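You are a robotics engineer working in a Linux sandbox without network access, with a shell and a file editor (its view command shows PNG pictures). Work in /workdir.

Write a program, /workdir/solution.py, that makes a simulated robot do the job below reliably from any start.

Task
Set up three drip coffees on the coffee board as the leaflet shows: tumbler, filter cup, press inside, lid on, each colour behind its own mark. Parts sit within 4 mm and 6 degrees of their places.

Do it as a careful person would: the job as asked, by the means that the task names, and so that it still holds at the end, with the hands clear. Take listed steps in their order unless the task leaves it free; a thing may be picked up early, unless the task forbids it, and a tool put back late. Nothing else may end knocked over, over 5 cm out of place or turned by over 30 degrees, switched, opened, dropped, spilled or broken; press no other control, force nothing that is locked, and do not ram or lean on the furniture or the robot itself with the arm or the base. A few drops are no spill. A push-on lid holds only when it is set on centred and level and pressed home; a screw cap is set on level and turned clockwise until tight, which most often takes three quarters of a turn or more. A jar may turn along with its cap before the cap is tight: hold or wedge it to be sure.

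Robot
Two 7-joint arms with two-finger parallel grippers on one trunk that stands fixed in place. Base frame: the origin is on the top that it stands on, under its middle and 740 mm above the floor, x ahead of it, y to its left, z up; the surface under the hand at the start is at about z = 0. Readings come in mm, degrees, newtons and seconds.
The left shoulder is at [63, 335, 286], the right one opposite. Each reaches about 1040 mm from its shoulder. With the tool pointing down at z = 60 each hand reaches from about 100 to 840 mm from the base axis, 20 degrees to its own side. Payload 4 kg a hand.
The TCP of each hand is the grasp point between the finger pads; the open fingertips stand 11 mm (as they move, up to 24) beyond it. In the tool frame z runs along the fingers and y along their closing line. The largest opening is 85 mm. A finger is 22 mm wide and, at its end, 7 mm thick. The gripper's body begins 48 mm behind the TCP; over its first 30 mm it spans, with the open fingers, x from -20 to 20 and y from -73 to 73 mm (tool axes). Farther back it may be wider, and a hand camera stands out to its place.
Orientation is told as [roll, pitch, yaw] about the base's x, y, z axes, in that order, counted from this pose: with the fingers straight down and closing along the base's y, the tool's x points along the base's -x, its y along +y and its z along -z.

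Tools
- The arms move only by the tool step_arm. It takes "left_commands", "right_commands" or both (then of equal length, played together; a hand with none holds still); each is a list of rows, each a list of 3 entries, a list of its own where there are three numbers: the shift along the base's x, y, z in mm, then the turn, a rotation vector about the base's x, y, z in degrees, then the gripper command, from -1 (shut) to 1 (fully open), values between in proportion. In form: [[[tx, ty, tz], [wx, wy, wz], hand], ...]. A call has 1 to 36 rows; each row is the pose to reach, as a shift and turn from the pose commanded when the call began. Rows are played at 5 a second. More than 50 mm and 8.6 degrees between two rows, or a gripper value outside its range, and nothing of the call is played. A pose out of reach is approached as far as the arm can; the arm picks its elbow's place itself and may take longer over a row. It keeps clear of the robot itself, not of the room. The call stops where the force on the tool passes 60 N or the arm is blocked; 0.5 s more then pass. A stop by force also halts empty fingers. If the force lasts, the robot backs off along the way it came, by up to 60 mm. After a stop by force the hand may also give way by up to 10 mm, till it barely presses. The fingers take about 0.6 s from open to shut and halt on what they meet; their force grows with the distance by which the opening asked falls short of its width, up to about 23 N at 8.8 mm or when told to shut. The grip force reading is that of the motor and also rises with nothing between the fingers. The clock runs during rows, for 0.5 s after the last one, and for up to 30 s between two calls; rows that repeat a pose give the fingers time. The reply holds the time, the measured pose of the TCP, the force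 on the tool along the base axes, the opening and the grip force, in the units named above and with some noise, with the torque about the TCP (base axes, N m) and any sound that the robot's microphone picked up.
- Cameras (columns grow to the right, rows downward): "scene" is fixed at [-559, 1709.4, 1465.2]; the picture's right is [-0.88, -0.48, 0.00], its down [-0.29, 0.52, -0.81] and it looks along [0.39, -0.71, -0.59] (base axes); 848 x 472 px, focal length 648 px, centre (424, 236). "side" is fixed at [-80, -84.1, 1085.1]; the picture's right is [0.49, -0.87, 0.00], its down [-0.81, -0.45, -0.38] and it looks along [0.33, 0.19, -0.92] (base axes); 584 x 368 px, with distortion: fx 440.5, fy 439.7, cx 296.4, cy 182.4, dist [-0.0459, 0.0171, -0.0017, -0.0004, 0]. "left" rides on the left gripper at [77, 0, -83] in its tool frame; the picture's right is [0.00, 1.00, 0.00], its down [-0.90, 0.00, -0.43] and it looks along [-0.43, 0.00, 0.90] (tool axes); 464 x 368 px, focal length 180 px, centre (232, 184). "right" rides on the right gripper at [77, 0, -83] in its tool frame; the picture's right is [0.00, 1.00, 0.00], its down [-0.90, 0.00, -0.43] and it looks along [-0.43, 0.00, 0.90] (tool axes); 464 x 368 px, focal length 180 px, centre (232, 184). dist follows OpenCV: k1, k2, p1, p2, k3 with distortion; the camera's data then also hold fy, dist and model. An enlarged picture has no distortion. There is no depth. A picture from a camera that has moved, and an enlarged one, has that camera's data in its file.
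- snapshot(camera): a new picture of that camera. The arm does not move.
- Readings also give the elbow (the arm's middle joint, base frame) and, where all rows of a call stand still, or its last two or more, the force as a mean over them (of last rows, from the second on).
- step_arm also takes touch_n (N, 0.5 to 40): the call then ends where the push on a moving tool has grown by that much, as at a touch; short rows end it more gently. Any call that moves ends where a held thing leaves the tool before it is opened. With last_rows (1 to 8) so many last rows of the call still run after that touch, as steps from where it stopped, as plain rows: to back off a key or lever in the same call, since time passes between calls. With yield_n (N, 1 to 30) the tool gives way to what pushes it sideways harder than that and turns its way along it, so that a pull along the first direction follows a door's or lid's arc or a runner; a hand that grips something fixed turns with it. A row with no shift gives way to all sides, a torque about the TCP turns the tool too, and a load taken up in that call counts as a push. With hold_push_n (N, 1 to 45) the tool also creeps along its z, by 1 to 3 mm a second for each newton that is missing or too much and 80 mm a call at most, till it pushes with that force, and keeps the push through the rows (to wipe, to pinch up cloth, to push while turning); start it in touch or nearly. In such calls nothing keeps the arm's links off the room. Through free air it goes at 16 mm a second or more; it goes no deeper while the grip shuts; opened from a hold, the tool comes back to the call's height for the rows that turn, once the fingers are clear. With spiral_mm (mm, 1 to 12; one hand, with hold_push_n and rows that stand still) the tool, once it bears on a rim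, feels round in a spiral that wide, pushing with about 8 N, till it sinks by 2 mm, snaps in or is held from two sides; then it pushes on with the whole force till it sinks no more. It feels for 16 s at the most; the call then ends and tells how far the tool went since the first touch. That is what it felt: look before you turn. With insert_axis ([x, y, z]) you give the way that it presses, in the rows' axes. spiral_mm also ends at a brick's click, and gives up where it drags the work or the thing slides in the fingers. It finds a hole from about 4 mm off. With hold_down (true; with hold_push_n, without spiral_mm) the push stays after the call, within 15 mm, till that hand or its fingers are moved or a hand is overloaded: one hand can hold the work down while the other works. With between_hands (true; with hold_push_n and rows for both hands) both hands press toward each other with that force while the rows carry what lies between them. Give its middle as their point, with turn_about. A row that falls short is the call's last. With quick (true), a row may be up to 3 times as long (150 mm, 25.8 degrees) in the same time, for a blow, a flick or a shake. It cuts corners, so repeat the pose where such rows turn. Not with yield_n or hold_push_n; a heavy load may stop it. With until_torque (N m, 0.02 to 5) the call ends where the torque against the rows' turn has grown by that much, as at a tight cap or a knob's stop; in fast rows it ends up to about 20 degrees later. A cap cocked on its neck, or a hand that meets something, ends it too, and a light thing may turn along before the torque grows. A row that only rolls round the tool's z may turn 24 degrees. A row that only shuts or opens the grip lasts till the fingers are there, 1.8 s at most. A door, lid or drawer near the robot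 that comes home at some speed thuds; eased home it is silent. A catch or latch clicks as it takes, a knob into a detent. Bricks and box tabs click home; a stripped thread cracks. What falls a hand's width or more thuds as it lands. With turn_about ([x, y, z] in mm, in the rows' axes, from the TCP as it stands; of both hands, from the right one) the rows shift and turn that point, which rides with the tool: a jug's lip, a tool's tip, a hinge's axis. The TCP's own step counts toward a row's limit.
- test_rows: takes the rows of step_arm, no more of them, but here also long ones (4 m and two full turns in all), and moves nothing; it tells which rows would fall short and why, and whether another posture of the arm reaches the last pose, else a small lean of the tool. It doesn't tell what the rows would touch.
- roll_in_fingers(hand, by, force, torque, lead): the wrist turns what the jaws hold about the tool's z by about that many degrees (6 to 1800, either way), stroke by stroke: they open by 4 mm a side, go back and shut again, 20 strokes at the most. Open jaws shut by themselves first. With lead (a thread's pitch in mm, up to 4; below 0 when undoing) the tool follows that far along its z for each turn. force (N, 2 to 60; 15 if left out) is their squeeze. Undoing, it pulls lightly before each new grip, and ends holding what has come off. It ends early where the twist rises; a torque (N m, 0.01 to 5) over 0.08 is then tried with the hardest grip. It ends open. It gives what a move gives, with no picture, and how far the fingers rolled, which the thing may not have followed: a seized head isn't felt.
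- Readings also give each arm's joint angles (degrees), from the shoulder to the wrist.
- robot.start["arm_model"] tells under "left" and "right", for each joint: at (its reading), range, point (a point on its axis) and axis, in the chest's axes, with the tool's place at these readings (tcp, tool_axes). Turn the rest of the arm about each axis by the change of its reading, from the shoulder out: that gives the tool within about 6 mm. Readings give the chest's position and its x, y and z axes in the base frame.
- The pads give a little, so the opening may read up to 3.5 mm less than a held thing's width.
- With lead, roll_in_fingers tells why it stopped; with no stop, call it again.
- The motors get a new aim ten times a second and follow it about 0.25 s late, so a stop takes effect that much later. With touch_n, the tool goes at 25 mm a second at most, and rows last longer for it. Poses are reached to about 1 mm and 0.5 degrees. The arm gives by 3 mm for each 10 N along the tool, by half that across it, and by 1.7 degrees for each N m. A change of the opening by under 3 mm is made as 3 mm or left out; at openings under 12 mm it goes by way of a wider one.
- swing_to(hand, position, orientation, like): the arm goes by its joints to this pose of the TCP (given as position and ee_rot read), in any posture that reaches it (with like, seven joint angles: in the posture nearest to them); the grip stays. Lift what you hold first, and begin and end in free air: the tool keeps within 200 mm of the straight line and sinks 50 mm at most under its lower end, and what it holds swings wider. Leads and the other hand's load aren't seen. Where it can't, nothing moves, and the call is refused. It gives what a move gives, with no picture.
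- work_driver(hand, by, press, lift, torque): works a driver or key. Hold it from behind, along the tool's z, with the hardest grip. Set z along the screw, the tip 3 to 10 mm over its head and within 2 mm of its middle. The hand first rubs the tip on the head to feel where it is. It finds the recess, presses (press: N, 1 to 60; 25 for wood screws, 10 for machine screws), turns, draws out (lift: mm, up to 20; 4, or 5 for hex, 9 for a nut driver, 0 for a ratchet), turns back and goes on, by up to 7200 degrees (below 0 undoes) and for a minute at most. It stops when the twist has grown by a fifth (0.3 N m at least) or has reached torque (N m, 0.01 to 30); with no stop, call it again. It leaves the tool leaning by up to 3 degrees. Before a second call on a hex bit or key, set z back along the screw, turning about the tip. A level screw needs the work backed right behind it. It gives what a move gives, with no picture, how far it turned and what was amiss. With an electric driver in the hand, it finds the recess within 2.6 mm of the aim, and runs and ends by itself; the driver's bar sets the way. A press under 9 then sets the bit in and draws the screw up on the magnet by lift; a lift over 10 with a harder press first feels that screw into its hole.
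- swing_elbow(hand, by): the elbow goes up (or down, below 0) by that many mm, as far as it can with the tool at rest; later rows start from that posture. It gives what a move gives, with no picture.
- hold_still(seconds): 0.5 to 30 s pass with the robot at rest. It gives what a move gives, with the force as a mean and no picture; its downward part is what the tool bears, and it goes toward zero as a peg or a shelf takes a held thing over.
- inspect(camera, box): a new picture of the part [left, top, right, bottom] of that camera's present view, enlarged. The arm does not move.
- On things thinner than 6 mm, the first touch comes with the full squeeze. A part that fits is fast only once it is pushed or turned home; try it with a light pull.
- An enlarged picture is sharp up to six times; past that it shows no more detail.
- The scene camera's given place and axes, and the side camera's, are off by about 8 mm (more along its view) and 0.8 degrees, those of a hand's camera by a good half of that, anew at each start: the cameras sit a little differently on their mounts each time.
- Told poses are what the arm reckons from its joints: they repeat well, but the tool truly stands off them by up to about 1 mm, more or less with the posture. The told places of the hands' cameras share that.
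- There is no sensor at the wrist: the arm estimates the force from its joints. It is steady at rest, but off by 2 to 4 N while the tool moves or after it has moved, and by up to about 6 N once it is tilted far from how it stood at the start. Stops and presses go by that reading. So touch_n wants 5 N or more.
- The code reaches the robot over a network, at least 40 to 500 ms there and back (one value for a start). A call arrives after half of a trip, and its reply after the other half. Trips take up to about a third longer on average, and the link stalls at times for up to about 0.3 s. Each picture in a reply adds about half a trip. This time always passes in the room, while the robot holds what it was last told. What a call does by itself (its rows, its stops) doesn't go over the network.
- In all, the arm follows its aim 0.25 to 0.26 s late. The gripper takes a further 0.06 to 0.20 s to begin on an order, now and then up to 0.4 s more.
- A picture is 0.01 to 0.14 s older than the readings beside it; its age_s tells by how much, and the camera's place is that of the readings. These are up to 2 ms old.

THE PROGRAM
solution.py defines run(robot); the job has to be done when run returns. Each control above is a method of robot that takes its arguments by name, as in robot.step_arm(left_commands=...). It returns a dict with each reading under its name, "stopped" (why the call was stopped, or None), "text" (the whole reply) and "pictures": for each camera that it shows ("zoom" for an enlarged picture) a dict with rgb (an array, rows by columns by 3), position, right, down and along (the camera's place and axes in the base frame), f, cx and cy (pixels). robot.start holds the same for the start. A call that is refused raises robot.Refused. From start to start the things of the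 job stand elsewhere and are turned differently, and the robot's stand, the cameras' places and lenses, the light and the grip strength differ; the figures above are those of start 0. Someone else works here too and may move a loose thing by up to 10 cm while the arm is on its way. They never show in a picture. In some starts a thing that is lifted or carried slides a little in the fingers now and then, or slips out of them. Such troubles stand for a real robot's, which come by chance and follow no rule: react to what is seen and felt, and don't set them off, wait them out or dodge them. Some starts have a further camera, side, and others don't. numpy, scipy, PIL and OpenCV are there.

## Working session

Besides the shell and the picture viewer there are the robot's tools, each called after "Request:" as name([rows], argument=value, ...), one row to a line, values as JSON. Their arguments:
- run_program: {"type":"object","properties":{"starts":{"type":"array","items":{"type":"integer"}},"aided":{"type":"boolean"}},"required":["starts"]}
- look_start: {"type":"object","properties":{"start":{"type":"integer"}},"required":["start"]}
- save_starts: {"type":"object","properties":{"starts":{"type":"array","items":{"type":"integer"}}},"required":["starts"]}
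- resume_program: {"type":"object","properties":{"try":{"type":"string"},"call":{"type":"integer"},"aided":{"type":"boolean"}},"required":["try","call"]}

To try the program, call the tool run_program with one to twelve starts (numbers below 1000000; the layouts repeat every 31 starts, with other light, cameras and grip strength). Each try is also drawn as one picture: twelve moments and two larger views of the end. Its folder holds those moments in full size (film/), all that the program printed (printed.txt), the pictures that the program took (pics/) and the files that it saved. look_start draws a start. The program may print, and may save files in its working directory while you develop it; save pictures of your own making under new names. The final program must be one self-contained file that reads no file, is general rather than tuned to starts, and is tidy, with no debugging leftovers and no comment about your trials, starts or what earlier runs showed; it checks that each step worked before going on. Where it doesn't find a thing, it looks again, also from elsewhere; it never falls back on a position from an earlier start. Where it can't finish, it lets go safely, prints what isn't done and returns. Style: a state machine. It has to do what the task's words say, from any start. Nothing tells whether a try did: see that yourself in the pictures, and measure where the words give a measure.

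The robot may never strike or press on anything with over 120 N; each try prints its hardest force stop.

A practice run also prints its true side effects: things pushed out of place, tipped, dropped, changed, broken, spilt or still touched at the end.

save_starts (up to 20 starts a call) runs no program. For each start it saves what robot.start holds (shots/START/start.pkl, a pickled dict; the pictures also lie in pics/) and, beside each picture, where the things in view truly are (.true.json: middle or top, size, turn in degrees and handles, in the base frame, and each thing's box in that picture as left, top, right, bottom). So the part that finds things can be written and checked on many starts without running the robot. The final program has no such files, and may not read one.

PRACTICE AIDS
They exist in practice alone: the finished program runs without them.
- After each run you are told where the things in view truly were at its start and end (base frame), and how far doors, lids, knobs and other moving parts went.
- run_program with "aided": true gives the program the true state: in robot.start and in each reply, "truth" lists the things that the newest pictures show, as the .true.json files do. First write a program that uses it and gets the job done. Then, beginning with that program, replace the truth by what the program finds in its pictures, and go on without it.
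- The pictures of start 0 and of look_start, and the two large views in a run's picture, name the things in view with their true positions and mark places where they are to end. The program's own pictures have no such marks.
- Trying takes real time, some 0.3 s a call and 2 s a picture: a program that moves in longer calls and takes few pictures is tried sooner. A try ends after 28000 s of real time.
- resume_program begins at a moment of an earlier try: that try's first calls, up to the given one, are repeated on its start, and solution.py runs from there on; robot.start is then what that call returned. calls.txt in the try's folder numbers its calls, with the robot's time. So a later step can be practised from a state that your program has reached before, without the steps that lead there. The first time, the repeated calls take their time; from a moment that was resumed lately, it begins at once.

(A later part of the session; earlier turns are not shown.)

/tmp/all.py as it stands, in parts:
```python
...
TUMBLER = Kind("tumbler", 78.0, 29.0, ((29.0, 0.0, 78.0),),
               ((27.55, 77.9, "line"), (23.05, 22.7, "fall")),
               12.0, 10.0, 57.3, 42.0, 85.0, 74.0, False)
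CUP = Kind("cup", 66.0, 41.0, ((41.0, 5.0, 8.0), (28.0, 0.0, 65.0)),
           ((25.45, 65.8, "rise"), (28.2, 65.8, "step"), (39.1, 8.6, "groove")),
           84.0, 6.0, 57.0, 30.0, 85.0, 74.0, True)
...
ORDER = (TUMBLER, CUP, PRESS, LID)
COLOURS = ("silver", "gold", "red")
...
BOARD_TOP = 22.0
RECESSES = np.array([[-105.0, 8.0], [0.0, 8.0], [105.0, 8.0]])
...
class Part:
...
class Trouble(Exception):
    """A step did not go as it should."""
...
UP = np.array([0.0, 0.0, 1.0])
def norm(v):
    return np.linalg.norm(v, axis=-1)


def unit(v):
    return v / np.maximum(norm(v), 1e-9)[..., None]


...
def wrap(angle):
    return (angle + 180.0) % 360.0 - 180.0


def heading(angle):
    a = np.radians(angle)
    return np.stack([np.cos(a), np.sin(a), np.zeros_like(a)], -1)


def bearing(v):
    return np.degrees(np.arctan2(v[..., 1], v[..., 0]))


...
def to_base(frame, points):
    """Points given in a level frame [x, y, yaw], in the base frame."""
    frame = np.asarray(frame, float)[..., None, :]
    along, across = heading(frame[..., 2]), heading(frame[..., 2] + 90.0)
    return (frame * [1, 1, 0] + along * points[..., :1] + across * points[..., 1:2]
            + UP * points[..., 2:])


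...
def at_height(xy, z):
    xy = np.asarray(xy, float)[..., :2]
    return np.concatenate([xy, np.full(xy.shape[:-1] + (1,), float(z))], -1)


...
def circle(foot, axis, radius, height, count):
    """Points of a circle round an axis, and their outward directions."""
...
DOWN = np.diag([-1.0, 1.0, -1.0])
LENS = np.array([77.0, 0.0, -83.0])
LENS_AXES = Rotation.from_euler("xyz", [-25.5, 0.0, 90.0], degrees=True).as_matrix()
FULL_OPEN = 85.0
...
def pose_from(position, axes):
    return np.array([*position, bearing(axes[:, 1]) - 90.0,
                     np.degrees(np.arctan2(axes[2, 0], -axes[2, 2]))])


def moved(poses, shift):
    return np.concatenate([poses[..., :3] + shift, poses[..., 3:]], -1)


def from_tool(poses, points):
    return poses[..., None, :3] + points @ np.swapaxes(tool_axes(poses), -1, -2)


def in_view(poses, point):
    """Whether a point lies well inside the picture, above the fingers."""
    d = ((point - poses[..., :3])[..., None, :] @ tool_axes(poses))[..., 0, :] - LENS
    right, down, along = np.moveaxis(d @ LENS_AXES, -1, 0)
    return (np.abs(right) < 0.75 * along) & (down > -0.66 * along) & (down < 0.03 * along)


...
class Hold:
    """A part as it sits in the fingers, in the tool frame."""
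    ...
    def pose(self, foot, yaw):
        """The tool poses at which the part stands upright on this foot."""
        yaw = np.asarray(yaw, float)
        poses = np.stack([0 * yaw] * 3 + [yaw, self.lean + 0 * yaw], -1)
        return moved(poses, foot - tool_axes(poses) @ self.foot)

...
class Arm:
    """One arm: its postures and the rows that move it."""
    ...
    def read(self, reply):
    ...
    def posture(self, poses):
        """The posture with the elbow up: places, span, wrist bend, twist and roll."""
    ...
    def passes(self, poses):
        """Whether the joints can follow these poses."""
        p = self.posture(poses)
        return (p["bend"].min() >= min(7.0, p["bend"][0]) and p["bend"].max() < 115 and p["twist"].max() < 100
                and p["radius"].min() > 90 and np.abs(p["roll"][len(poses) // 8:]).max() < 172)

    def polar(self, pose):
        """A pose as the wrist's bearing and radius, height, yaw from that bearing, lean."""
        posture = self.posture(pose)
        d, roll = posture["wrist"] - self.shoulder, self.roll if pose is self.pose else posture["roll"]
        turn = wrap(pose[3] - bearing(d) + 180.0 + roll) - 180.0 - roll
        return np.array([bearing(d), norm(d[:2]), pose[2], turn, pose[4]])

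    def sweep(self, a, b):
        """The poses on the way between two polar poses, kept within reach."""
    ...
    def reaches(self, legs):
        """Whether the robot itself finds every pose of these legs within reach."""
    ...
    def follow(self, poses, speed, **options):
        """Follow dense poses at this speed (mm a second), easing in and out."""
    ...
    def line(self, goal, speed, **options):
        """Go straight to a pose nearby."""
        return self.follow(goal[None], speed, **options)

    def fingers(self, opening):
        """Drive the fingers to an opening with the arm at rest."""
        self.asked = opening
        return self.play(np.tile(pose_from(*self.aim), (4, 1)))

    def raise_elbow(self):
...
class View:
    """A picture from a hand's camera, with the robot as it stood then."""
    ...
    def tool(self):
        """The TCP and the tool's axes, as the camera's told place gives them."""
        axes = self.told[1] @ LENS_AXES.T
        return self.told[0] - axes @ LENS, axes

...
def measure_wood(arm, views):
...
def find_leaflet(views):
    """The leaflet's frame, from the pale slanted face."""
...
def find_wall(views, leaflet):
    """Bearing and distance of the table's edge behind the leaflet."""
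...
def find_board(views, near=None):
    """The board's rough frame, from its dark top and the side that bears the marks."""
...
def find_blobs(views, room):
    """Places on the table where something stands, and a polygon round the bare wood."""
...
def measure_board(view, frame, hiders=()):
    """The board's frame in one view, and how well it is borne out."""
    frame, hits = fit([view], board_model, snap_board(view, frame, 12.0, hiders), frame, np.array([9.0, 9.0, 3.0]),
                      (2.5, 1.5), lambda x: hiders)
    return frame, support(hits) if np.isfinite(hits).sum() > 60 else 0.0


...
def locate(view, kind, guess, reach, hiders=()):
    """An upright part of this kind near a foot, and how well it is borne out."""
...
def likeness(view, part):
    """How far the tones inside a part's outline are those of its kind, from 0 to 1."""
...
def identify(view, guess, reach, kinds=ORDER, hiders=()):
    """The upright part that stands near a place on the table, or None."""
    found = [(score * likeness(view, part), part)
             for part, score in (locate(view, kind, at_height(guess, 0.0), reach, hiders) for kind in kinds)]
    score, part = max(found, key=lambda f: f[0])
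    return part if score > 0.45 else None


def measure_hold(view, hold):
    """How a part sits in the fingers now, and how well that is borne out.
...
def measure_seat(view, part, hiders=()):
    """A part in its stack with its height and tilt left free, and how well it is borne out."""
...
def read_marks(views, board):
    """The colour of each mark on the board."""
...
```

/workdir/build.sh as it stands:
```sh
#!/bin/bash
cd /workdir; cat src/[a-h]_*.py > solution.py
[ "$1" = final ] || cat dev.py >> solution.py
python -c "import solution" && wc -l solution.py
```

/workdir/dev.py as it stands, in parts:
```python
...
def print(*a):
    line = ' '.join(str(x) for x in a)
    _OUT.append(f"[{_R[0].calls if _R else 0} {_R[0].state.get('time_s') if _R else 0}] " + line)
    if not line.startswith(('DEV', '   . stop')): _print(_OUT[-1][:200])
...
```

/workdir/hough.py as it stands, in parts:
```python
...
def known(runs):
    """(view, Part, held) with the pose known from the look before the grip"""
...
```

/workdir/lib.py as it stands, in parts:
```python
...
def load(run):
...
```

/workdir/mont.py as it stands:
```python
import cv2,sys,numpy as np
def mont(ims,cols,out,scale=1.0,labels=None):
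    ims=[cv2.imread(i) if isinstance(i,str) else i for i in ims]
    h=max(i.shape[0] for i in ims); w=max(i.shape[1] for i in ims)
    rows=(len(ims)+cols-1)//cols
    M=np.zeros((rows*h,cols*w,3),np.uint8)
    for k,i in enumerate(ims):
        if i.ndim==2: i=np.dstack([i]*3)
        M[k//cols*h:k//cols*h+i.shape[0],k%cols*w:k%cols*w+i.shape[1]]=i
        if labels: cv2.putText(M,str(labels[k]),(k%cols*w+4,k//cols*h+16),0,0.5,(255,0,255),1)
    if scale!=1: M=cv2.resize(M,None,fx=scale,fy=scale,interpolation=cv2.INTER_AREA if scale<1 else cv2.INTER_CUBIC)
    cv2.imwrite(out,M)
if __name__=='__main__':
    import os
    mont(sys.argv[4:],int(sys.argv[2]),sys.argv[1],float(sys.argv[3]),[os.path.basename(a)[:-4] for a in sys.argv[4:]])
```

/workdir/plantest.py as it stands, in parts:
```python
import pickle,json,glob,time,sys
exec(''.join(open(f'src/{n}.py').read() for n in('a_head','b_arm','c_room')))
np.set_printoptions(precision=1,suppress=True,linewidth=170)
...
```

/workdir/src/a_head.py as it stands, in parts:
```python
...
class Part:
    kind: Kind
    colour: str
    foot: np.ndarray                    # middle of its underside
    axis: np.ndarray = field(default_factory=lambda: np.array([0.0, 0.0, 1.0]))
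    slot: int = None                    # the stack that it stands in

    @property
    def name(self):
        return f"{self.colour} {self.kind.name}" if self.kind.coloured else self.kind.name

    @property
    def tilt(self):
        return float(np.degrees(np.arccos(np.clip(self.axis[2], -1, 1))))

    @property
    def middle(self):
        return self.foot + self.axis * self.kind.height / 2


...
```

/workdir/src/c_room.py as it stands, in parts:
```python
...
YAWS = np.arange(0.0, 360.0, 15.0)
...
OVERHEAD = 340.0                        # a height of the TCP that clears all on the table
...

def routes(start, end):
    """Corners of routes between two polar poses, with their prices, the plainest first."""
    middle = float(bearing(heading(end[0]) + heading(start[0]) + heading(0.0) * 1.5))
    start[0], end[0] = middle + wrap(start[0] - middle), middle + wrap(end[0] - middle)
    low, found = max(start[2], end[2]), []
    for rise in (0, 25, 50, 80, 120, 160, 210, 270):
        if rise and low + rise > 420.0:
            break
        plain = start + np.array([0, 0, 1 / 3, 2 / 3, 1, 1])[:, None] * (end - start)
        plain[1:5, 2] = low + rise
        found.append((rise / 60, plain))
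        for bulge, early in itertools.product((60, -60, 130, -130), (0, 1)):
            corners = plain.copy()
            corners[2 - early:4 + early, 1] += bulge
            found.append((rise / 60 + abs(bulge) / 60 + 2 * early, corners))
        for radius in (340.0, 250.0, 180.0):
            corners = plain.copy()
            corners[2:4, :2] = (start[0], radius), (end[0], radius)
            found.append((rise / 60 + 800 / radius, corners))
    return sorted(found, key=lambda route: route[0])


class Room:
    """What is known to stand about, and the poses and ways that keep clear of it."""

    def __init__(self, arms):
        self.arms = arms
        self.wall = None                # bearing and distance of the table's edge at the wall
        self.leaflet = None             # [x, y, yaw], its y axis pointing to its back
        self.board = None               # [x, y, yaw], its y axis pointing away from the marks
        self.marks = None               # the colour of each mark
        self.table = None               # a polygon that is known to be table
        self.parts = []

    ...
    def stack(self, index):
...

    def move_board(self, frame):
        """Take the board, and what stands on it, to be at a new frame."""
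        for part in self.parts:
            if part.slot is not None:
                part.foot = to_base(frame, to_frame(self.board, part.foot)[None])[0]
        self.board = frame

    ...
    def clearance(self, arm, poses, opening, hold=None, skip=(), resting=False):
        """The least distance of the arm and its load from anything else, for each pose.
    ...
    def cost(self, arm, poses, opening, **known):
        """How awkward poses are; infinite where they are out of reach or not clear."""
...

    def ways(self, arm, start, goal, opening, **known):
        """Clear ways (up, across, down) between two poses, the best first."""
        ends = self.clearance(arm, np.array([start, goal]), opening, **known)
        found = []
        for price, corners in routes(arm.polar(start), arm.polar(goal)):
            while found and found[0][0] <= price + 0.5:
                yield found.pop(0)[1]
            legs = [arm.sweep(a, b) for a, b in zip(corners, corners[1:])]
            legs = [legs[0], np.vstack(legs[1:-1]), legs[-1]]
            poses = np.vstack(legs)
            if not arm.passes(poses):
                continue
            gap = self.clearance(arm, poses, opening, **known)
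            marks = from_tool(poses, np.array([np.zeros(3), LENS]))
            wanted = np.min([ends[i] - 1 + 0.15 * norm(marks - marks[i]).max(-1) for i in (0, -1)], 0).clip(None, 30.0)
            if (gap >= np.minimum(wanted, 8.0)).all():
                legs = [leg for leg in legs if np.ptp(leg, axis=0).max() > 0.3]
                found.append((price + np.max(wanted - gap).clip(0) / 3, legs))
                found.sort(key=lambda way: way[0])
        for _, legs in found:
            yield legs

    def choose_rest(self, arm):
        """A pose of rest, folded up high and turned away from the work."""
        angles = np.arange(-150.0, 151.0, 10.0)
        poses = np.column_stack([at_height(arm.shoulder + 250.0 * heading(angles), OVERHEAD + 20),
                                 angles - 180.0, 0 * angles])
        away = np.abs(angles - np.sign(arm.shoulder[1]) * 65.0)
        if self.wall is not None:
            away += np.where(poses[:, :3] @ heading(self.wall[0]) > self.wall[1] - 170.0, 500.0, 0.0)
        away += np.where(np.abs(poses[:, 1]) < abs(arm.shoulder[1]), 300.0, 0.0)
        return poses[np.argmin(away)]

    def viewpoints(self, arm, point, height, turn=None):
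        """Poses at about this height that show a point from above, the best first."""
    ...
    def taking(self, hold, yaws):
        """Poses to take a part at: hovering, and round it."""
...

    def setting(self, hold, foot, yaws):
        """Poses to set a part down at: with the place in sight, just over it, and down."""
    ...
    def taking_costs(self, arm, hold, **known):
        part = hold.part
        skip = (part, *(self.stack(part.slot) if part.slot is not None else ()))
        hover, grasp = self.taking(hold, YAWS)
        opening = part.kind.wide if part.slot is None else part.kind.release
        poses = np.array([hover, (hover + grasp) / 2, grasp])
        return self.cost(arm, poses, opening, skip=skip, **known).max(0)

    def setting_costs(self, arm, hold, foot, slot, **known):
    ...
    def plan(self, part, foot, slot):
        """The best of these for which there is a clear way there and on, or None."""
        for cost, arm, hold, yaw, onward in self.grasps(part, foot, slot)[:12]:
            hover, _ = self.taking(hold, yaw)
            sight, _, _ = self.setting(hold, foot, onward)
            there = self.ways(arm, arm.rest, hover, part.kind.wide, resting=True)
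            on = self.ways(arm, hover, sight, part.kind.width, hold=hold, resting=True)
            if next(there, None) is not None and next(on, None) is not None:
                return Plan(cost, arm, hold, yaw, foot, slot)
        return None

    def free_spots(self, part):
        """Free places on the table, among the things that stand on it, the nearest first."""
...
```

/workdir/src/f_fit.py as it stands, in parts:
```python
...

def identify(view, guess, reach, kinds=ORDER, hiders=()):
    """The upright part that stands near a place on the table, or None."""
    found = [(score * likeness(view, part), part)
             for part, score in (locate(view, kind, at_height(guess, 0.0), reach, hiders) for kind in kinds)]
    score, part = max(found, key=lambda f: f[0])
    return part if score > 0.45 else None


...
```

```bash
cd /workdir && cat > finalerr.py <<'E'
from lib import *
D={}
for run in sys.argv[1:]:
    L=pickle.load(open(f'runs/{run}/log.pkl','rb')); last=None
    for l in L[1:]:
        if 'set_down' in l['tag']: last=l
        if l['tag'].startswith('zoom<check') and last:
            h=last['camera']; k=last['holds'][h][0]; st=l['st']; tcp=np.array(st[h+'_position']); A=Rotation.from_euler('xyz',st[h+'_ee_rot'],degrees=True).as_matrix()@DOWN
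            p=pose_from(tcp,A); T=l['truth']
            me=[t for t in T if k in t['name']]; b=[t for t in T if 'board' in t['name']]
            if not me or not b: continue
            me=min(me,key=lambda t:norm((t['centre']-tcp)[:2])); b=b[0]
            S=to_base([*b['centre'][:2],b['yaw']],at_height(RECESSES,0)); s=S[np.argmin(norm(S[:,:2]-me['centre'][:2]))]
            un=[t for t in T if ('tumbler' if k=='cup' else 'cup') in t['name'] and norm(np.array(t['centre'][:2])-s[:2])<10]
            e=at_height(np.array(me['centre'][:2])-s[:2],0); u=at_height(np.array(me['centre'])-un[0]['centre'],0) if un else e*np.nan
            D.setdefault((k,h),[]).append([e[0],e[1],e@heading(p[3]),e@heading(p[3]+90),u[0],u[1],u@heading(p[3]),u@heading(p[3]+90),norm(e)])
for k,v in sorted(D.items()):
    v=np.array(v); print(k,len(v),'slot xy',v[:,:2].mean(0),'tool',v[:,2:4].mean(0),'sd',v[:,2:4].std(0),'| under xy',np.nanmean(v[:,4:6],0),'tool',np.nanmean(v[:,6:8],0),'sd',np.nanstd(v[:,6:8],0),'max',np.sort(v[:,8])[-3:])
E
python finalerr.py $(cd runs; ls -d 010* 011*) 2>&1 | grep -v Warn
```

```text
  v=np.array(v); print(k,len(v),'slot xy',v[:,:2].mean(0),'tool',v[:,2:4].mean(0),'sd',v[:,2:4].std(0),'| under xy',np.nanmean(v[:,4:6],0),'tool',np.nanmean(v[:,6:8],0),'sd',np.nanstd(v[:,6:8],0),'max',np.sort(v[:,8])[-3:])
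  var = nanvar(a, axis=axis, dtype=dtype, out=out, ddof=ddof,
('cup', 'left') 1 slot xy [-1.3  0.3] tool [-0.7  1.2] sd [0. 0.] | under xy [-1.  0.] tool [-0.7  0.7] sd [0. 0.] max [1.3]
('cup', 'right') 56 slot xy [-0.1  0.6] tool [-0.5 -0.1] sd [0.7 1.1] | under xy [-0.1  0.7] tool [-0.7 -0.2] sd [0.4 0.8] max [2.4 2.5 2.9]
('lid', 'left') 2 slot xy [1.4 1. ] tool [-0.9  0.3] sd [1.2 1.3] | under xy [0. 0.] tool [0. 0.] sd [0. 0.] max [1.  2.6]
('lid', 'right') 55 slot xy [0.2 0.7] tool [-0.5 -0.1] sd [1.1 1.2] | under xy [0.2 0.3] tool [-0.3 -0. ] sd [0.6 0.7] max [3.  3.1 3.2]
('press', 'left') 45 slot xy [ 6.4 72.2] tool [-23.5 -66.7] sd [ 64.4 146.9] | under xy [ 6.4 71.5] tool [-23.8 -66.4] sd [ 64.  146.6] max [440.6 463.2 498.2]
('press', 'right') 20 slot xy [0.1 0.2] tool [ 0.1 -0.3] sd [1.  1.4] | under xy [-0.1  0. ] tool [ 0.2 -0.1] sd [0.5 0.5] max [2.3 2.4 3. ]
('tumbler', 'left') 56 slot xy [-0.  -0.2] tool [0.2 0.2] sd [0.7 0.7] | under xy [nan nan] tool [nan nan] sd [nan nan] max [1.6 1.7 2. ]
('tumbler', 'right') 1 slot xy [0.1 0.3] tool [ 0.3 -0.2] sd [0. 0.] | under xy [nan nan] tool [nan nan] sd [nan nan] max [0.3]
```

```bash
cd /workdir && cat > underbias.py <<'E'
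from lib import *
D={}
for run in sys.argv[1:]:
    arms,V,L=load(run)
    for a in arms: measure_wood(a,V[:8])
    for v in V:
        l=v.log; h=l['holds'].get(v.arm.name); v.mount=l['mounts'][v.arm.name]
        if not h or not l['truth']: continue
        tcp,A=v.tool; k=[k for k in ORDER if k.name==h[0]][0]; p=pose_from(tcp,A); H=np.array([heading(p[3]),heading(p[3]+90)])
        load_=Part(k,None,tcp+A@h[1],A@h[2])
        if 'align' in l['tag'] and k is not TUMBLER:
            u=TUMBLER if k is CUP else CUP
            T=[t for t in l['truth'] if u.name in t['name'] and t['centre'][2]>45]
            c=load_.foot-heading(p[3])*70
            t=min(T,key=lambda t:norm((t['centre']-c)[:2]))
            f,s=locate(v,u,at_height(t['centre'],u.seat),6.,[load_])
            D.setdefault(('under',k.name),[]).append([*(H@at_height(f.foot-t['centre'],0)),p[4]])
        if 'set_down' in l['tag']:
            hh,s=measure_hold(v,Hold(Part(k,None,0),h[1],h[2])); m=tcp+A@(hh.foot+hh.axis*k.height/2)
            t=min([t for t in l['truth'] if k.name in t['name']],key=lambda t:norm(t['centre']-m))
            D.setdefault(('hold',k.name),[]).append([*(H@at_height(m-t['centre'],0)),m[2]-t['centre'][2]])
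for k,v in sorted(D.items()): v=np.array(v); print(k,len(v),np.round(np.median(v,0),2).tolist(),np.round(v.mean(0),2).tolist(),np.round(v.std(0),2).tolist())
E
(python underbias.py 011_start{3,5,6,7,8,10} > u1.txt &  python underbias.py 011_start{11,12,14,15,16,22} > u2.txt; wait); cat u1.txt u2.txt
```

```text
('hold', 'cup') 19 [0.6, -0.26, -0.06] [0.63, -0.43, 0.04] [0.69, 0.8, 0.78]
('hold', 'lid') 18 [0.77, 0.22, -0.06] [0.62, -0.17, -0.17] [0.55, 0.94, 0.44]
('hold', 'press') 23 [0.51, -0.2, 0.08] [0.3, -0.22, 0.0] [0.97, 0.69, 1.26]
('hold', 'tumbler') 18 [0.57, 0.0, -0.13] [0.23, 0.04, -0.13] [0.98, 0.67, 0.38]
('under', 'cup') 18 [-0.3, -0.54, 0.04] [-0.1, -0.64, 0.04] [0.68, 0.6, 2.68]
('under', 'lid') 18 [0.29, -0.11, -14.94] [0.29, -0.07, -14.4] [0.57, 0.83, 9.08]
('under', 'press') 21 [0.1, 0.0, -7.88] [0.15, -0.08, -6.68] [0.68, 0.49, 5.85]
('hold', 'cup') 18 [0.39, -0.12, 0.1] [0.51, -0.08, 0.06] [0.69, 0.7, 0.29]
('hold', 'lid') 18 [0.41, -0.14, -0.09] [0.5, -0.18, 0.03] [0.75, 0.73, 0.45]
('hold', 'press') 21 [0.55, 0.53, 0.13] [0.39, 0.29, 0.15] [0.68, 0.82, 0.52]
('hold', 'tumbler') 19 [0.27, 0.5, 0.05] [0.05, 0.52, -0.07] [0.73, 0.57, 0.62]
('under', 'cup') 18 [0.13, -0.08, 0.13] [0.08, -0.17, 1.36] [0.56, 0.52, 3.79]
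('under', 'lid') 18 [0.19, 0.0, -11.49] [0.22, -0.04, -13.37] [0.78, 0.56, 10.36]
('under', 'press') 21 [0.33, 0.0, -7.99] [0.35, 0.13, -7.55] [0.65, 0.56, 9.21]
```

```bash
cd /workdir && python - <<'E'
def sub(f,old,new):
    s=open(f).read(); assert s.count(old)==1,(f,old,s.count(old)); open(f,'w').write(s.replace(old,new))
def between(f,a,b,new):
    s=open(f).read(); i=s.index(a); j=s.index(b,i) if b else len(s); open(f,'w').write(s[:i]+new+s[j:])
A,B,C,F,G=[f'src/{n}.py' for n in('a_head','b_arm','c_room','f_fit','g_job')]
sub(A,'''    slot: int = None                    # the stack that it stands in
''','''    slot: int = None                    # the stack that it stands in
    seated: bool = False                # whether it was seen to sit well there
    tried: list = field(default_factory=list)   # the grasps (arm, lean, yaw) that led to trouble
''')
sub(A,'''    @property
    def middle(self):
        return self.foot + self.axis * self.kind.height / 2
''','''    @property
    def middle(self):
        return self.foot + self.axis * self.kind.height / 2

    @property
    def opening(self):
        """The opening of the fingers to take it."""
        return self.kind.wide if self.slot is None else self.kind.release
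''')
between(C,'def routes(','class Room:','''def routes(start, end, low):
    """Corners of routes between two polar poses, from this height up, with their prices, the plainest first."""
    middle = float(bearing(heading(end[0]) + heading(start[0]) + heading(0.0) * 1.5))
    start[0], end[0] = middle + wrap(start[0] - middle), middle + wrap(end[0] - middle)
    found = []
    for rise in (0, 25, 50, 80, 120, 160, 210, 270, 330):
        if rise and low + rise > 420.0:
            break
        plain = start + np.array([0, 0, 1 / 3, 2 / 3, 1, 1])[:, None] * (end - start)
        plain[1:5, 2] = np.maximum(low + rise, np.repeat([start[2], end[2]], 2))
        found.append((rise / 60, plain))
        for bulge, early in itertools.product((60, -60, 130, -130), (0, 1)):
            corners = plain.copy()
            corners[2 - early:4 + early, 1] += bulge
            found.append((rise / 60 + abs(bulge) / 90 + 2 * early, corners))
        for radius in (340.0, 250.0, 180.0):
            corners = plain.copy()
            corners[2:4, :2] = (start[0], radius), (end[0], radius)
            found.append((rise / 60 + 800 / radius, corners))
    return sorted(found, key=lambda route: route[0])


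''')
between(C,'    def ways(self','    def choose_rest','''    def over_things(self, poses, hold):
        """How far a held part travels over other things."""
        below = at_height(from_tool(poses, hold.foot[None])[:, 0], 4.0)
        over = self.gap(below, (hold.part,)) < hold.part.kind.radius
        return norm(np.diff(below, axis=0)) @ over[1:]

    def ways(self, arm, start, goal, opening, hold=None, **known):
        """Clear ways (up, across, down) between two poses, the best first.

        An empty hand goes high; a load is carried low and round other things.
        """
        ends = self.clearance(arm, np.array([start, goal]), opening, hold, **known)
        found = []
        for price, corners in routes(arm.polar(start), arm.polar(goal), (min if hold else max)(start[2], goal[2])):
            while found and found[0][0] <= price + 0.5:
                yield found.pop(0)[1]
            legs = [arm.sweep(a, b) for a, b in zip(corners, corners[1:])]
            legs = [legs[0], np.vstack(legs[1:-1]), legs[-1]]
            poses = np.vstack(legs)
            if not arm.passes(poses):
                continue
            gap = self.clearance(arm, poses, opening, hold, **known)
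            marks = from_tool(poses, np.array([np.zeros(3), LENS]))
            wanted = np.min([ends[i] - 1 + 0.15 * norm(marks - marks[i]).max(-1) for i in (0, -1)], 0).clip(None, 30.0)
            if (gap >= np.minimum(wanted, 8.0)).all():
                price += np.max(wanted - gap).clip(0) / 4 + (self.over_things(poses, hold) / 50 if hold else 0.0)
                found.append((price, [leg for leg in legs if np.ptp(leg, axis=0).max() > 0.3]))
                found.sort(key=lambda way: way[0])
        for _, legs in found:
            yield legs

''')
sub(C,'''        opening = part.kind.wide if part.slot is None else part.kind.release
        poses = np.array([hover, (hover + grasp) / 2, grasp])
        return self.cost(arm, poses, opening, skip=skip, **known).max(0)
''','''        cost = self.cost(arm, np.array([hover, (hover + grasp) / 2, grasp]), part.opening, skip=skip, **known).max(0)
        return cost + sum((abs(lean - hold.lean) < 3) + 2.0 * (np.abs(wrap(YAWS - yaw)) < 20)
                          for tried, lean, yaw in part.tried if tried is arm)
''')
sub(C,"there = self.ways(arm, arm.rest, hover, part.kind.wide, resting=True)","there = self.ways(arm, arm.rest, hover, part.opening, resting=True)")
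sub(C,'''    def move_board(self, frame):''','''    def wanted(self):
        """The steps of the leaflet that are not done, in their order, as (kind, slot)."""
        return [(kind, slot) for kind in ORDER for slot in range(3)
                if not any(part.kind is kind and part.seated for part in self.stack(slot))]

    def place(self, kind, slot):
        """Where the foot of a part belongs: on the axis of what takes it."""
        under = [part for part in self.stack(slot) if part.kind is (TUMBLER if kind is CUP else CUP)]
        return at_height(under[0].foot if under and kind is not TUMBLER else self.slot(slot), kind.seat)

    def move_board(self, frame):''')
sub(F,'''def identify(view, guess, reach, kinds=ORDER, hiders=()):
    """The upright part that stands near a place on the table, or None."""
    found = [(score * likeness(view, part), part)
             for part, score in (locate(view, kind, at_height(guess, 0.0), reach, hiders) for kind in kinds)]''','''def identify(view, foot, reach, kinds=ORDER, hiders=()):
    """The upright part that stands near a place, or None."""
    found = [(score * likeness(view, part), part)
             for part, score in (locate(view, kind, foot, reach, hiders) for kind in kinds)]''')
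E
cat > src/g_job.py <<'E'
# -------------------------------------------------------------------- the job

FAST, CARRY, SLOW = 220.0, 130.0, 45.0  # mm a second
MOST_SETBACKS = 14                      # in a row, with no further part in its place
MOST_STEPS = 600


class Job:
    """The state machine: each state is a method that returns the next one."""

    def __init__(self, robot):
        self.robot = robot
        self.arms = [Arm(robot, "left"), Arm(robot, "right")]
        self.room = Room(self.arms)
        self.views = []                 # the newest wide pictures
        self.plan = None
        self.lost = None                # where a part that is missing was last
        self.doubt = False              # whether the board and the stacks want another look
        self.setbacks = 0
        self.fewest_wanted = 3 * len(ORDER)

    def run(self):
        state = self.survey
        for _ in range(MOST_STEPS):
            try:
                state = state()
            except (Trouble, self.robot.Refused) as trouble:
                print(f"{state.__name__}: {trouble}")
                self.setbacks += 1
                state = self.recover
            if state is None or self.setbacks > MOST_SETBACKS:
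                break
        self.finish()

    # ---- eyes

    def view_of(self, arm, picture):
        view = View(picture, arm, self.arms)
        arm.aim = view.tool
        return view

    def snapshot(self, arm):
        return self.view_of(arm, self.robot.snapshot(camera=arm.name)["pictures"][arm.name])

    def zoom(self, arm, *balls):
        """An enlarged picture that holds these balls (centre, radius)."""
        points = np.concatenate([circle(c, axis, r, 0.0, 12)[0] for c, r in balls for axis in np.eye(3)])
        d = ((points - arm.position) @ arm.axes - LENS) @ LENS_AXES - arm.mount[:3]
        pixels = (d[:, :2] / np.maximum(d[:, 2:], 20.0) * arm.focal + arm.picture / 2).clip(0, arm.picture)
        half = arm.picture / 2 * np.clip(np.max(np.ptp(pixels, axis=0) / arm.picture), 1 / 6, 1.0)
        centre = np.clip((pixels.min(0) + pixels.max(0)) / 2, half, arm.picture - half)
        box = np.r_[centre - half, centre + half].round(2).tolist()
        return self.view_of(arm, self.robot.inspect(camera=arm.name, box=box)["pictures"]["zoom"])

    def nearest_arms(self, point):
        return sorted(self.arms, key=lambda arm: norm(arm.shoulder - point) - norm(arm.position - arm.rest[:3]) / 3)

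    def go_and_see(self, arm, point, height, turn=None):
        """Bring an arm's camera over a point."""
        if arm.asked < FULL_OPEN:
            arm.fingers(FULL_OPEN)
        return any(self.travel(arm, pose) for pose in self.room.viewpoints(arm, point, height, turn))

    def watch(self, point, radius, afresh=False):
        """An enlarged picture of a place from over it; afresh, from another side."""
        height = max(230.0, point[2] + 110.0)
        for arm in self.nearest_arms(point):
            sight = unit(from_tool(arm.pose, LENS[None])[0] - point)
            there = in_view(arm.pose, point) and sight[2] > 0.85 and arm.pose[2] < height + 80
            turn = -np.copysign(70.0, arm.roll) if afresh else None
            if there and not afresh or self.go_and_see(arm, point, height, turn):
                return self.zoom(arm, (point, radius))
        raise Trouble("no hand can be brought over a place to look at it")

    def look_round(self, place):
        """Wide pictures of a place on the table, from two sides."""
        for arm in self.nearest_arms(place):
            side = np.copysign(1.0, arm.roll)
            views = [self.snapshot(arm) for roll in (75, -75)
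                     if self.go_and_see(arm, at_height(place, 0.0), 290.0, side * roll)]
            if views:
                return views
        return []

    def opaque(self, but=()):
        return [part for part in self.room.parts if part.kind is not TUMBLER and part not in but]

    def held_ball(self, arm):
        hold = arm.hold
        middle = hold.foot + hold.axis * hold.part.kind.height / 2
        return arm.position + arm.axes @ middle, hold.part.kind.radius + 16

    def check_hold(self, view):
        """Measure the part in the fingers."""
        arm = view.arm
        hold, score = measure_hold(view, arm.hold)
        print("DEV hold", hold.part.name, hold.foot - arm.hold.foot, round(hold.lean - arm.hold.lean, 1), round(score, 2))
        if score < 0.35:
            raise Trouble(f"the {hold.part.name} cannot be made out in the fingers")
        arm.hold = hold

    def forget(self, part, place):
        print(f"the {part.name} is not where it was")
        self.room.parts.remove(part)
        self.lost = place

    def verify(self, part, view=None):
        """See how a part sits in its stack, from a second side if in doubt.  False if it is gone."""
        part.foot = self.room.place(part.kind, part.slot)
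        ball, best = (part.middle, part.kind.radius + 22), None
        for afresh in (False, True):
            view = view if view is not None and not afresh else self.watch(*ball, afresh)
            found, score = measure_seat(view, part, self.opaque([part]))
            off = found.foot - part.foot
            print("DEV seat", part.name, off, round(found.tilt, 1), round(score, 2))
            if score > 0.5 and norm(off[:2]) < 3.0 and off[2] < 3.0 and found.tilt < 4.0:
                part.foot, part.seated = at_height(found.foot, part.kind.seat), True
                return True
            best = found if score > 0.5 else best
        if best is None:
            self.forget(part, part.foot)
            return False
        print(f"the {part.name} does not sit well")
        part.foot, part.seated = best.foot, False
        self.setbacks += 1
        return True

    # ---- moves

    @staticmethod
    def holds(arm, stop=None):
        return "left the tool" not in (stop or "") and abs(arm.opening - arm.hold.part.kind.width) < 4.5

    def guarded(self, arm, stop):
        if arm.hold is not None and not self.holds(arm, stop):
            raise Trouble(f"the {arm.hold.part.name} left the fingers")
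        if stop:
            raise Trouble(f"the {arm.name} arm was stopped: {stop}")

    def travel(self, arm, goal, alone=True):
        """Go to a pose by a clear way, with the other arm at rest.  False if there is none."""
        other = self.room.other(arm)
        if alone and norm(other.position - other.rest[:3]) > 15 and not self.travel(other, other.rest, alone=False):
            raise Trouble(f"the {other.name} arm finds no way to its place of rest")
        arm.raise_elbow()
        opening = arm.opening if arm.hold else max(arm.opening, arm.asked)
        for legs in itertools.islice(self.room.ways(arm, arm.pose, goal, opening, arm.hold), 6):
            if not legs or arm.reaches(legs):
                for leg in legs:
                    self.guarded(arm, arm.follow(leg, CARRY if arm.hold else FAST))
                return norm(arm.position - goal[:3]) < 5
        return False

    @staticmethod
    def rise(arm, by, speed=SLOW):
        return arm.line(moved(pose_from(*arm.aim), by * UP), speed)

    # ---- states: getting to know the room

    def survey(self):
        """Look all round from high up, for the leaflet, the wall and the board."""
        room = self.room
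        for arm in self.arms:
            high = arm.polar(arm.pose)
            high[2] = OVERHEAD + 10
            for radius in (high[1], min(high[1], 420.0 - 50.0 * min(self.setbacks, 3))):
                high[1] = radius
                self.guarded(arm, arm.follow(arm.sweep(arm.polar(arm.pose), high), FAST))
        self.views = []
        for arm in self.arms:
            place = arm.polar(arm.pose)
            for turn in sorted((-45.0, -135.0, -225.0, -315.0), key=lambda t: abs(t - place[3])):
                self.guarded(arm, arm.follow(arm.sweep(arm.polar(arm.pose), np.r_[place[:3], turn, 0.0]), FAST))
                self.views.append(self.snapshot(arm))
            measure_wood(arm, self.views)
        leaflet, board = find_leaflet(self.views), find_board(self.views)
        if leaflet is None or board is None:
            raise Trouble("the leaflet or the board is not in sight")
        room.leaflet, room.board, room.wall = leaflet, board, find_wall(self.views, leaflet)
        for arm in self.arms:
            arm.rest = room.choose_rest(arm)
        return self.calibrate

    def calibrate(self):
        """Find on the board how the next camera sits on its hand, and read the marks."""
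        room = self.room
        arm = next(arm for arm in self.arms if not arm.mount.any())
        centre, side = at_height(room.board, BOARD_TOP), np.copysign(1.0, arm.roll)
        views = [self.zoom(arm, (centre, 125.0)) for roll, height in ((115, 250), (40, 150), (-40, 240), (-115, 160))
                 if self.go_and_see(arm, centre, height + 10.0 * (self.setbacks % 3), side * roll)]
        if len(views) < 3:
            raise Trouble(f"the {arm.name} hand cannot be brought over the board")
        mount, board, scores = calibrate(views, room.board)
        marks = read_marks(views, board)
        print("DEV calibrate", arm.name, np.round(mount, 2).tolist(), board, np.round(scores, 2).tolist(), marks)
        if min(scores) < 0.5 or sorted(marks) != sorted(COLOURS):
            board = find_board(self.look_round(centre), room.board)
            room.board = room.board if board is None else board
            raise Trouble(f"the {arm.name} camera cannot make out the board and its marks")
        arm.mount, room.board, room.marks = mount, board, marks
        for view in self.views:
            view.mount = view.arm.mount
        return self.find_parts if room.other(arm).mount.any() else self.calibrate

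    def find_parts(self):
        """Look closely at everything that stands on the table and is not known yet."""
        room = self.room
        blobs, table = find_blobs(self.views, room)
        room.table = table if room.table is None else room.table
        for blob in sorted(blobs, key=lambda b: -bearing(b) if self.lost is None else norm(b - self.lost)):
            if len(room.parts) == 3 * len(ORDER):
                break
            if any(norm(part.foot[:2] - blob[:2]) < part.kind.radius + 12 for part in room.parts):
                continue
            for afresh in (False, True):
                view = self.watch(at_height(blob, 30.0), 85.0, afresh)
                part = identify(view, at_height(blob, 0.0), 36.0, hiders=self.opaque())
                if part is not None:
                    break
            print("DEV blob", blob, part and (part.name, part.foot))
            room.add(part)
        self.lost = None
        return self.choose

    def search(self):
        """Take new wide pictures, first of where a part was last, then of the whole table."""
        room = self.room
        self.setbacks += 1 if self.lost is not None else 3
        places = [self.lost] if self.lost is not None else [
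            arm.shoulder + heading(bearing(at_height(room.board, 0) - arm.shoulder) + np.sign(arm.shoulder[1]) * turn)
            * (270.0 + 40.0 * (self.setbacks % 4)) for arm in self.arms for turn in (10, 65)]
        self.views = [view for place in places for view in self.look_round(place)]
        if not self.views:
            self.lost = None
            raise Trouble("no hand can be brought over the table to search it")
        return self.find_parts

    def inspect(self):
        """Look over the board and the top of each stack."""
        room = self.room
        for attempt in range(3):
            centre = at_height(room.board, BOARD_TOP)
            board, score = measure_board(self.watch(centre, 150.0, attempt > 0), room.board, room.parts)
            print("DEV inspect", board - room.board, round(score, 2))
            if score > 0.5:
                break
            board = find_board(self.look_round(centre), room.board)
            room.move_board(room.board if board is None else board)
        else:
            raise Trouble("the board cannot be made out")
        room.move_board(board)
        for slot in range(3):
            any(self.verify(part) for part in reversed(room.stack(slot)))
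        self.doubt = False
        return self.choose

    # ---- states: one part

    def choose(self):
        """Plan the next step of the leaflet, with the parts nearest the board first."""
        room, self.plan = self.room, None
        wanted = room.wanted()
        if self.doubt:
            return self.inspect
        if not wanted:
            return None
        jobs = [(part, slot) for kind, slot in wanted if kind is wanted[0][0] for part in room.fitting(kind, slot)]
        if self.lost is not None or not jobs:
            return self.search
        jobs.sort(key=lambda job: (norm(job[0].foot[:2] - room.board[:2]), -norm(job[0].foot - room.slot(job[1]))))
        for planner, (part, slot) in itertools.product((room.plan, room.plan_by_stages), jobs):
            self.plan = planner(part, room.place(part.kind, slot), slot)
            if self.plan is not None:
                return self.approach
        raise Trouble(f"no clear way to bring a {wanted[0][0].name} to the board")

    def approach(self):
        """Hover over the part and measure it."""
        arm, hold = self.plan.arm, self.plan.hold
        part, planned = hold.part, hold.part.foot
        part.tried.append((arm, hold.lean, self.plan.yaw))
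        arm.asked = part.opening
        if not self.travel(arm, self.room.taking(hold, self.plan.yaw)[0]):
            raise Trouble(f"no way to the {part.name}")
        view = self.zoom(arm, (part.middle, part.kind.radius + 30))
        found = identify(view, part.foot, 16.0, [part.kind], self.opaque([part]))
        if found is None or found.colour != part.colour:
            self.forget(part, part.foot)
            return self.choose
        part.foot = found.foot
        return self.take if norm(part.foot - planned) < 6 else self.choose

    def take(self):
        """Go down round the part, check that it is between the fingers, grip and lift it."""
        arm, hold = self.plan.arm, self.plan.hold
        part = hold.part
        hover, grasp = self.room.taking(hold, self.plan.yaw)
        self.guarded(arm, arm.follow(np.array([moved(hover, -10 * UP), grasp]), 100.0, touch_n=12))
        view = self.zoom(arm, (part.middle, part.kind.radius + 22))
        found, score = locate(view, part.kind, part.foot, 8.0, self.opaque([part]))
        print("DEV take", part.name, arm.name, part.foot, found.foot - part.foot, round(score, 2), view.tool[0] - grasp[:3])
        if score < 0.4 or norm(found.foot - part.foot) > 3.5:
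            raise Trouble(f"the {part.name} is not between the fingers")
        tcp, axes = view.tool
        arm.fingers(0.0)
        if abs(arm.opening - part.kind.width) > 4.5:
            raise Trouble(f"the fingers closed to {arm.opening} mm, not on the {part.name}")
        arm.hold = Hold(part, (part.foot - tcp) @ axes * [1, 0, 1], hold.axis)
        lift, part.slot = 30.0 if part.slot is None else 20.0 + part.kind.entry, None
        self.guarded(arm, self.rise(arm, lift))
        return self.carry

    def carry(self):
        """Bring the part to where its place is in sight."""
        plan, arm = self.plan, self.plan.arm
        costs = self.room.setting_costs(arm, arm.hold, plan.foot, plan.slot, resting=True)
        turning = np.abs(arm.posture(arm.hold.pose(plan.foot, YAWS))["roll"] - arm.roll) / 400
        for i in np.argsort(costs + turning)[:5]:
            plan.yaw = YAWS[i]
            if np.isfinite(costs[i]) and self.travel(arm, self.room.setting(arm.hold, plan.foot, plan.yaw)[0]):
                return self.align
        raise Trouble(f"no way to carry the {arm.hold.part.name} on")

    def align(self):
        """Measure the place and the part in the fingers, and bring one over the other."""
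        room, plan, arm = self.room, self.plan, self.plan.arm
        part = arm.hold.part
        mouth = plan.foot + UP * part.kind.entry
        view = self.zoom(arm, self.held_ball(arm), (mouth, 95.0 if part.kind is TUMBLER else 42.0))
        self.check_hold(view)
        if plan.slot is not None:
            tcp, axes = view.tool
            load = Part(part.kind, None, tcp + axes @ arm.hold.foot, axes @ arm.hold.axis)
            if part.kind is TUMBLER:
                board, score = measure_board(view, room.board, [load] + [p for p in room.parts if p is not part])
                print("DEV board", board - room.board, round(score, 2))
                if score > 0.5:
                    room.move_board(board)
            else:
                under = room.stack(plan.slot)[0 if part.kind is CUP else 1]
                found, score = locate(view, under.kind, under.foot, 8.0, [load])
                print("DEV under", under.name, found.foot - under.foot, found.foot - room.slot(plan.slot, under.kind.seat), round(score, 2))
                if score > 0.5:
                    under.foot = found.foot
            if score <= 0.5:
                self.doubt = True
                raise Trouble(f"the place for the {part.name} is not where it was")
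            plan.foot = room.place(part.kind, plan.slot)
        _, over, _ = room.setting(arm.hold, plan.foot, plan.yaw)
        self.guarded(arm, arm.follow(np.array([moved(over, 22.0 * UP), moved(over, 8.0 * UP), over]), 70.0))
        return self.set_down

    def set_down(self):
        """Lower the part till it is felt to bear at the height of its seat."""
        room, plan, arm = self.room, self.plan, self.plan.arm
        part = arm.hold.part
        for _ in range(5):
            view = self.zoom(arm, self.held_ball(arm))
            self.check_hold(view)
            _, over, down = room.setting(arm.hold, plan.foot, plan.yaw)
            off = view.tool[0] - over[:3]
            if norm(off) < 2.5:
                stop = (arm.follow(np.array([moved(over, -4.0 * UP), moved(down, 9.0 * UP)]), 25.0, touch_n=7)
                        or arm.line(moved(down, -4.0 * UP), 7.0, touch_n=6))
                high = arm.position[2] - down[2]
                print("DEV down", part.name, off, arm.position - down[:3], arm.force, bool(stop))
                if not self.holds(arm, stop):
                    raise Trouble(f"the {part.name} left the fingers")
                if high < 3.0:
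                    return self.let_go
                print(f"the {part.name} bears {high:.1f} mm too high")
            self.guarded(arm, arm.line(over, SLOW))
        self.doubt = True
        raise Trouble(f"the {part.name} does not go into its place")

    def let_go(self):
        """Open the fingers and lift the hand off."""
        plan, arm = self.plan, self.plan.arm
        part, arm.hold = arm.hold.part, None
        part.foot, part.slot = plan.foot, plan.slot
        arm.fingers(part.kind.release)
        self.guarded(arm, self.rise(arm, 70.0, 70.0))
        return self.choose if part.slot is None else self.check

    def check(self):
        """See that the part sits in its place."""
        arm, part = self.plan.arm, self.plan.hold.part
        self.verify(part, self.zoom(arm, (part.middle, part.kind.radius + 22)))
        wanted = len(self.room.wanted())
        if wanted < self.fewest_wanted:
            self.fewest_wanted, self.setbacks = wanted, 0
        self.doubt |= wanted == 0
        return self.choose

    # ---- states: troubles, and the end

    def recover(self):
        """Get the hands free and up after a trouble."""
        room, plan = self.room, self.plan
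        if room.board is None:
            return self.survey
        if not all(arm.mount.any() for arm in self.arms):
            return self.calibrate
        if plan is None:
            return self.choose
        arm, part = plan.arm, plan.hold.part
        if arm.hold is None:
            if room.clearance(arm, arm.pose[None], arm.opening)[0] < 25.0:
                arm.fingers(max(arm.opening, part.opening))
                self.rise(arm, 60.0)
            return self.choose
        foot = arm.position + arm.axes @ arm.hold.foot
        near = plan.slot is not None and norm(foot[:2] - plan.foot[:2]) < 25.0
        if not self.holds(arm):
            if near:
                return self.let_go
            arm.hold = None
            self.forget(part, foot)
            self.rise(arm, 60.0)
            return self.choose
        if near:
            self.guarded(arm, self.rise(arm, plan.foot[2] + part.kind.entry + 32.0 - foot[2]))
        for spot in room.free_spots(part)[self.setbacks:][:30]:
            if np.isfinite(room.setting_costs(arm, arm.hold, spot, None, resting=True)).any():
                plan.foot, plan.slot = spot, None
                return self.carry
        return None

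    def finish(self):
        """Put down what is held, take the hands away, and tell what is not done."""
        for arm in self.arms:
            try:
                if arm.hold is not None:
                    height = (arm.position + arm.axes @ arm.hold.foot)[2]
                    arm.line(moved(arm.pose, -(height + 3.0) * UP), 25.0, touch_n=7)
                    arm.fingers(arm.hold.part.kind.release)
                    arm.hold = None
                    self.rise(arm, 80.0)
                if arm.rest is not None:
                    self.travel(arm, arm.rest, alone=False)
            except (Trouble, self.robot.Refused) as trouble:
                print(f"finish: {trouble}")
        for kind, slot in self.room.wanted():
            print(f"not done: the {kind.name} behind the {self.room.marks[slot]} mark")
        if not self.room.wanted():
            print("the stacks could not be looked over at the end" if self.doubt else "three drip coffees are set up")


def run(robot):
    Job(robot).run()
E
python - <<'E'
def sub(f,old,new):
    s=open(f).read(); assert s.count(old)==1,(f,old,s.count(old)); open(f,'w').write(s.replace(old,new))
C='/workdir/src/c_room.py'
sub(C,'''        self.marks = None               # the colour of each mark''','''        self.marks = ("first", "second", "third")   # the colour of each mark, once it is read''')
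sub(C,'''    def place(self, kind, slot):''','''    def fitting(self, kind, slot):
        """The parts that can be used for a step."""
        return ([part for part in self.stack(slot) if part.kind is kind]
                or [part for part in self.parts if part.kind is kind and part.slot is None
                    and part.colour in (None, self.marks[slot])])

    def add(self, part):
        """Note a part that was found; a loose one of the same sort that it must be is dropped."""
        if part is None or any(norm(known.middle - part.middle) < 30 for known in self.parts):
            return
        same = [known for known in self.parts if known.name == part.name]
        loose = [known for known in same if known.slot is None]
        if len(same) >= (1 if part.kind.coloured else 3):
            if not loose:
                return
            self.parts.remove(min(loose, key=lambda known: norm(known.foot - part.foot)))
        self.parts.append(part)

    def place(self, kind, slot):''')
E
./build.sh
```

```text
1675 solution.py
```

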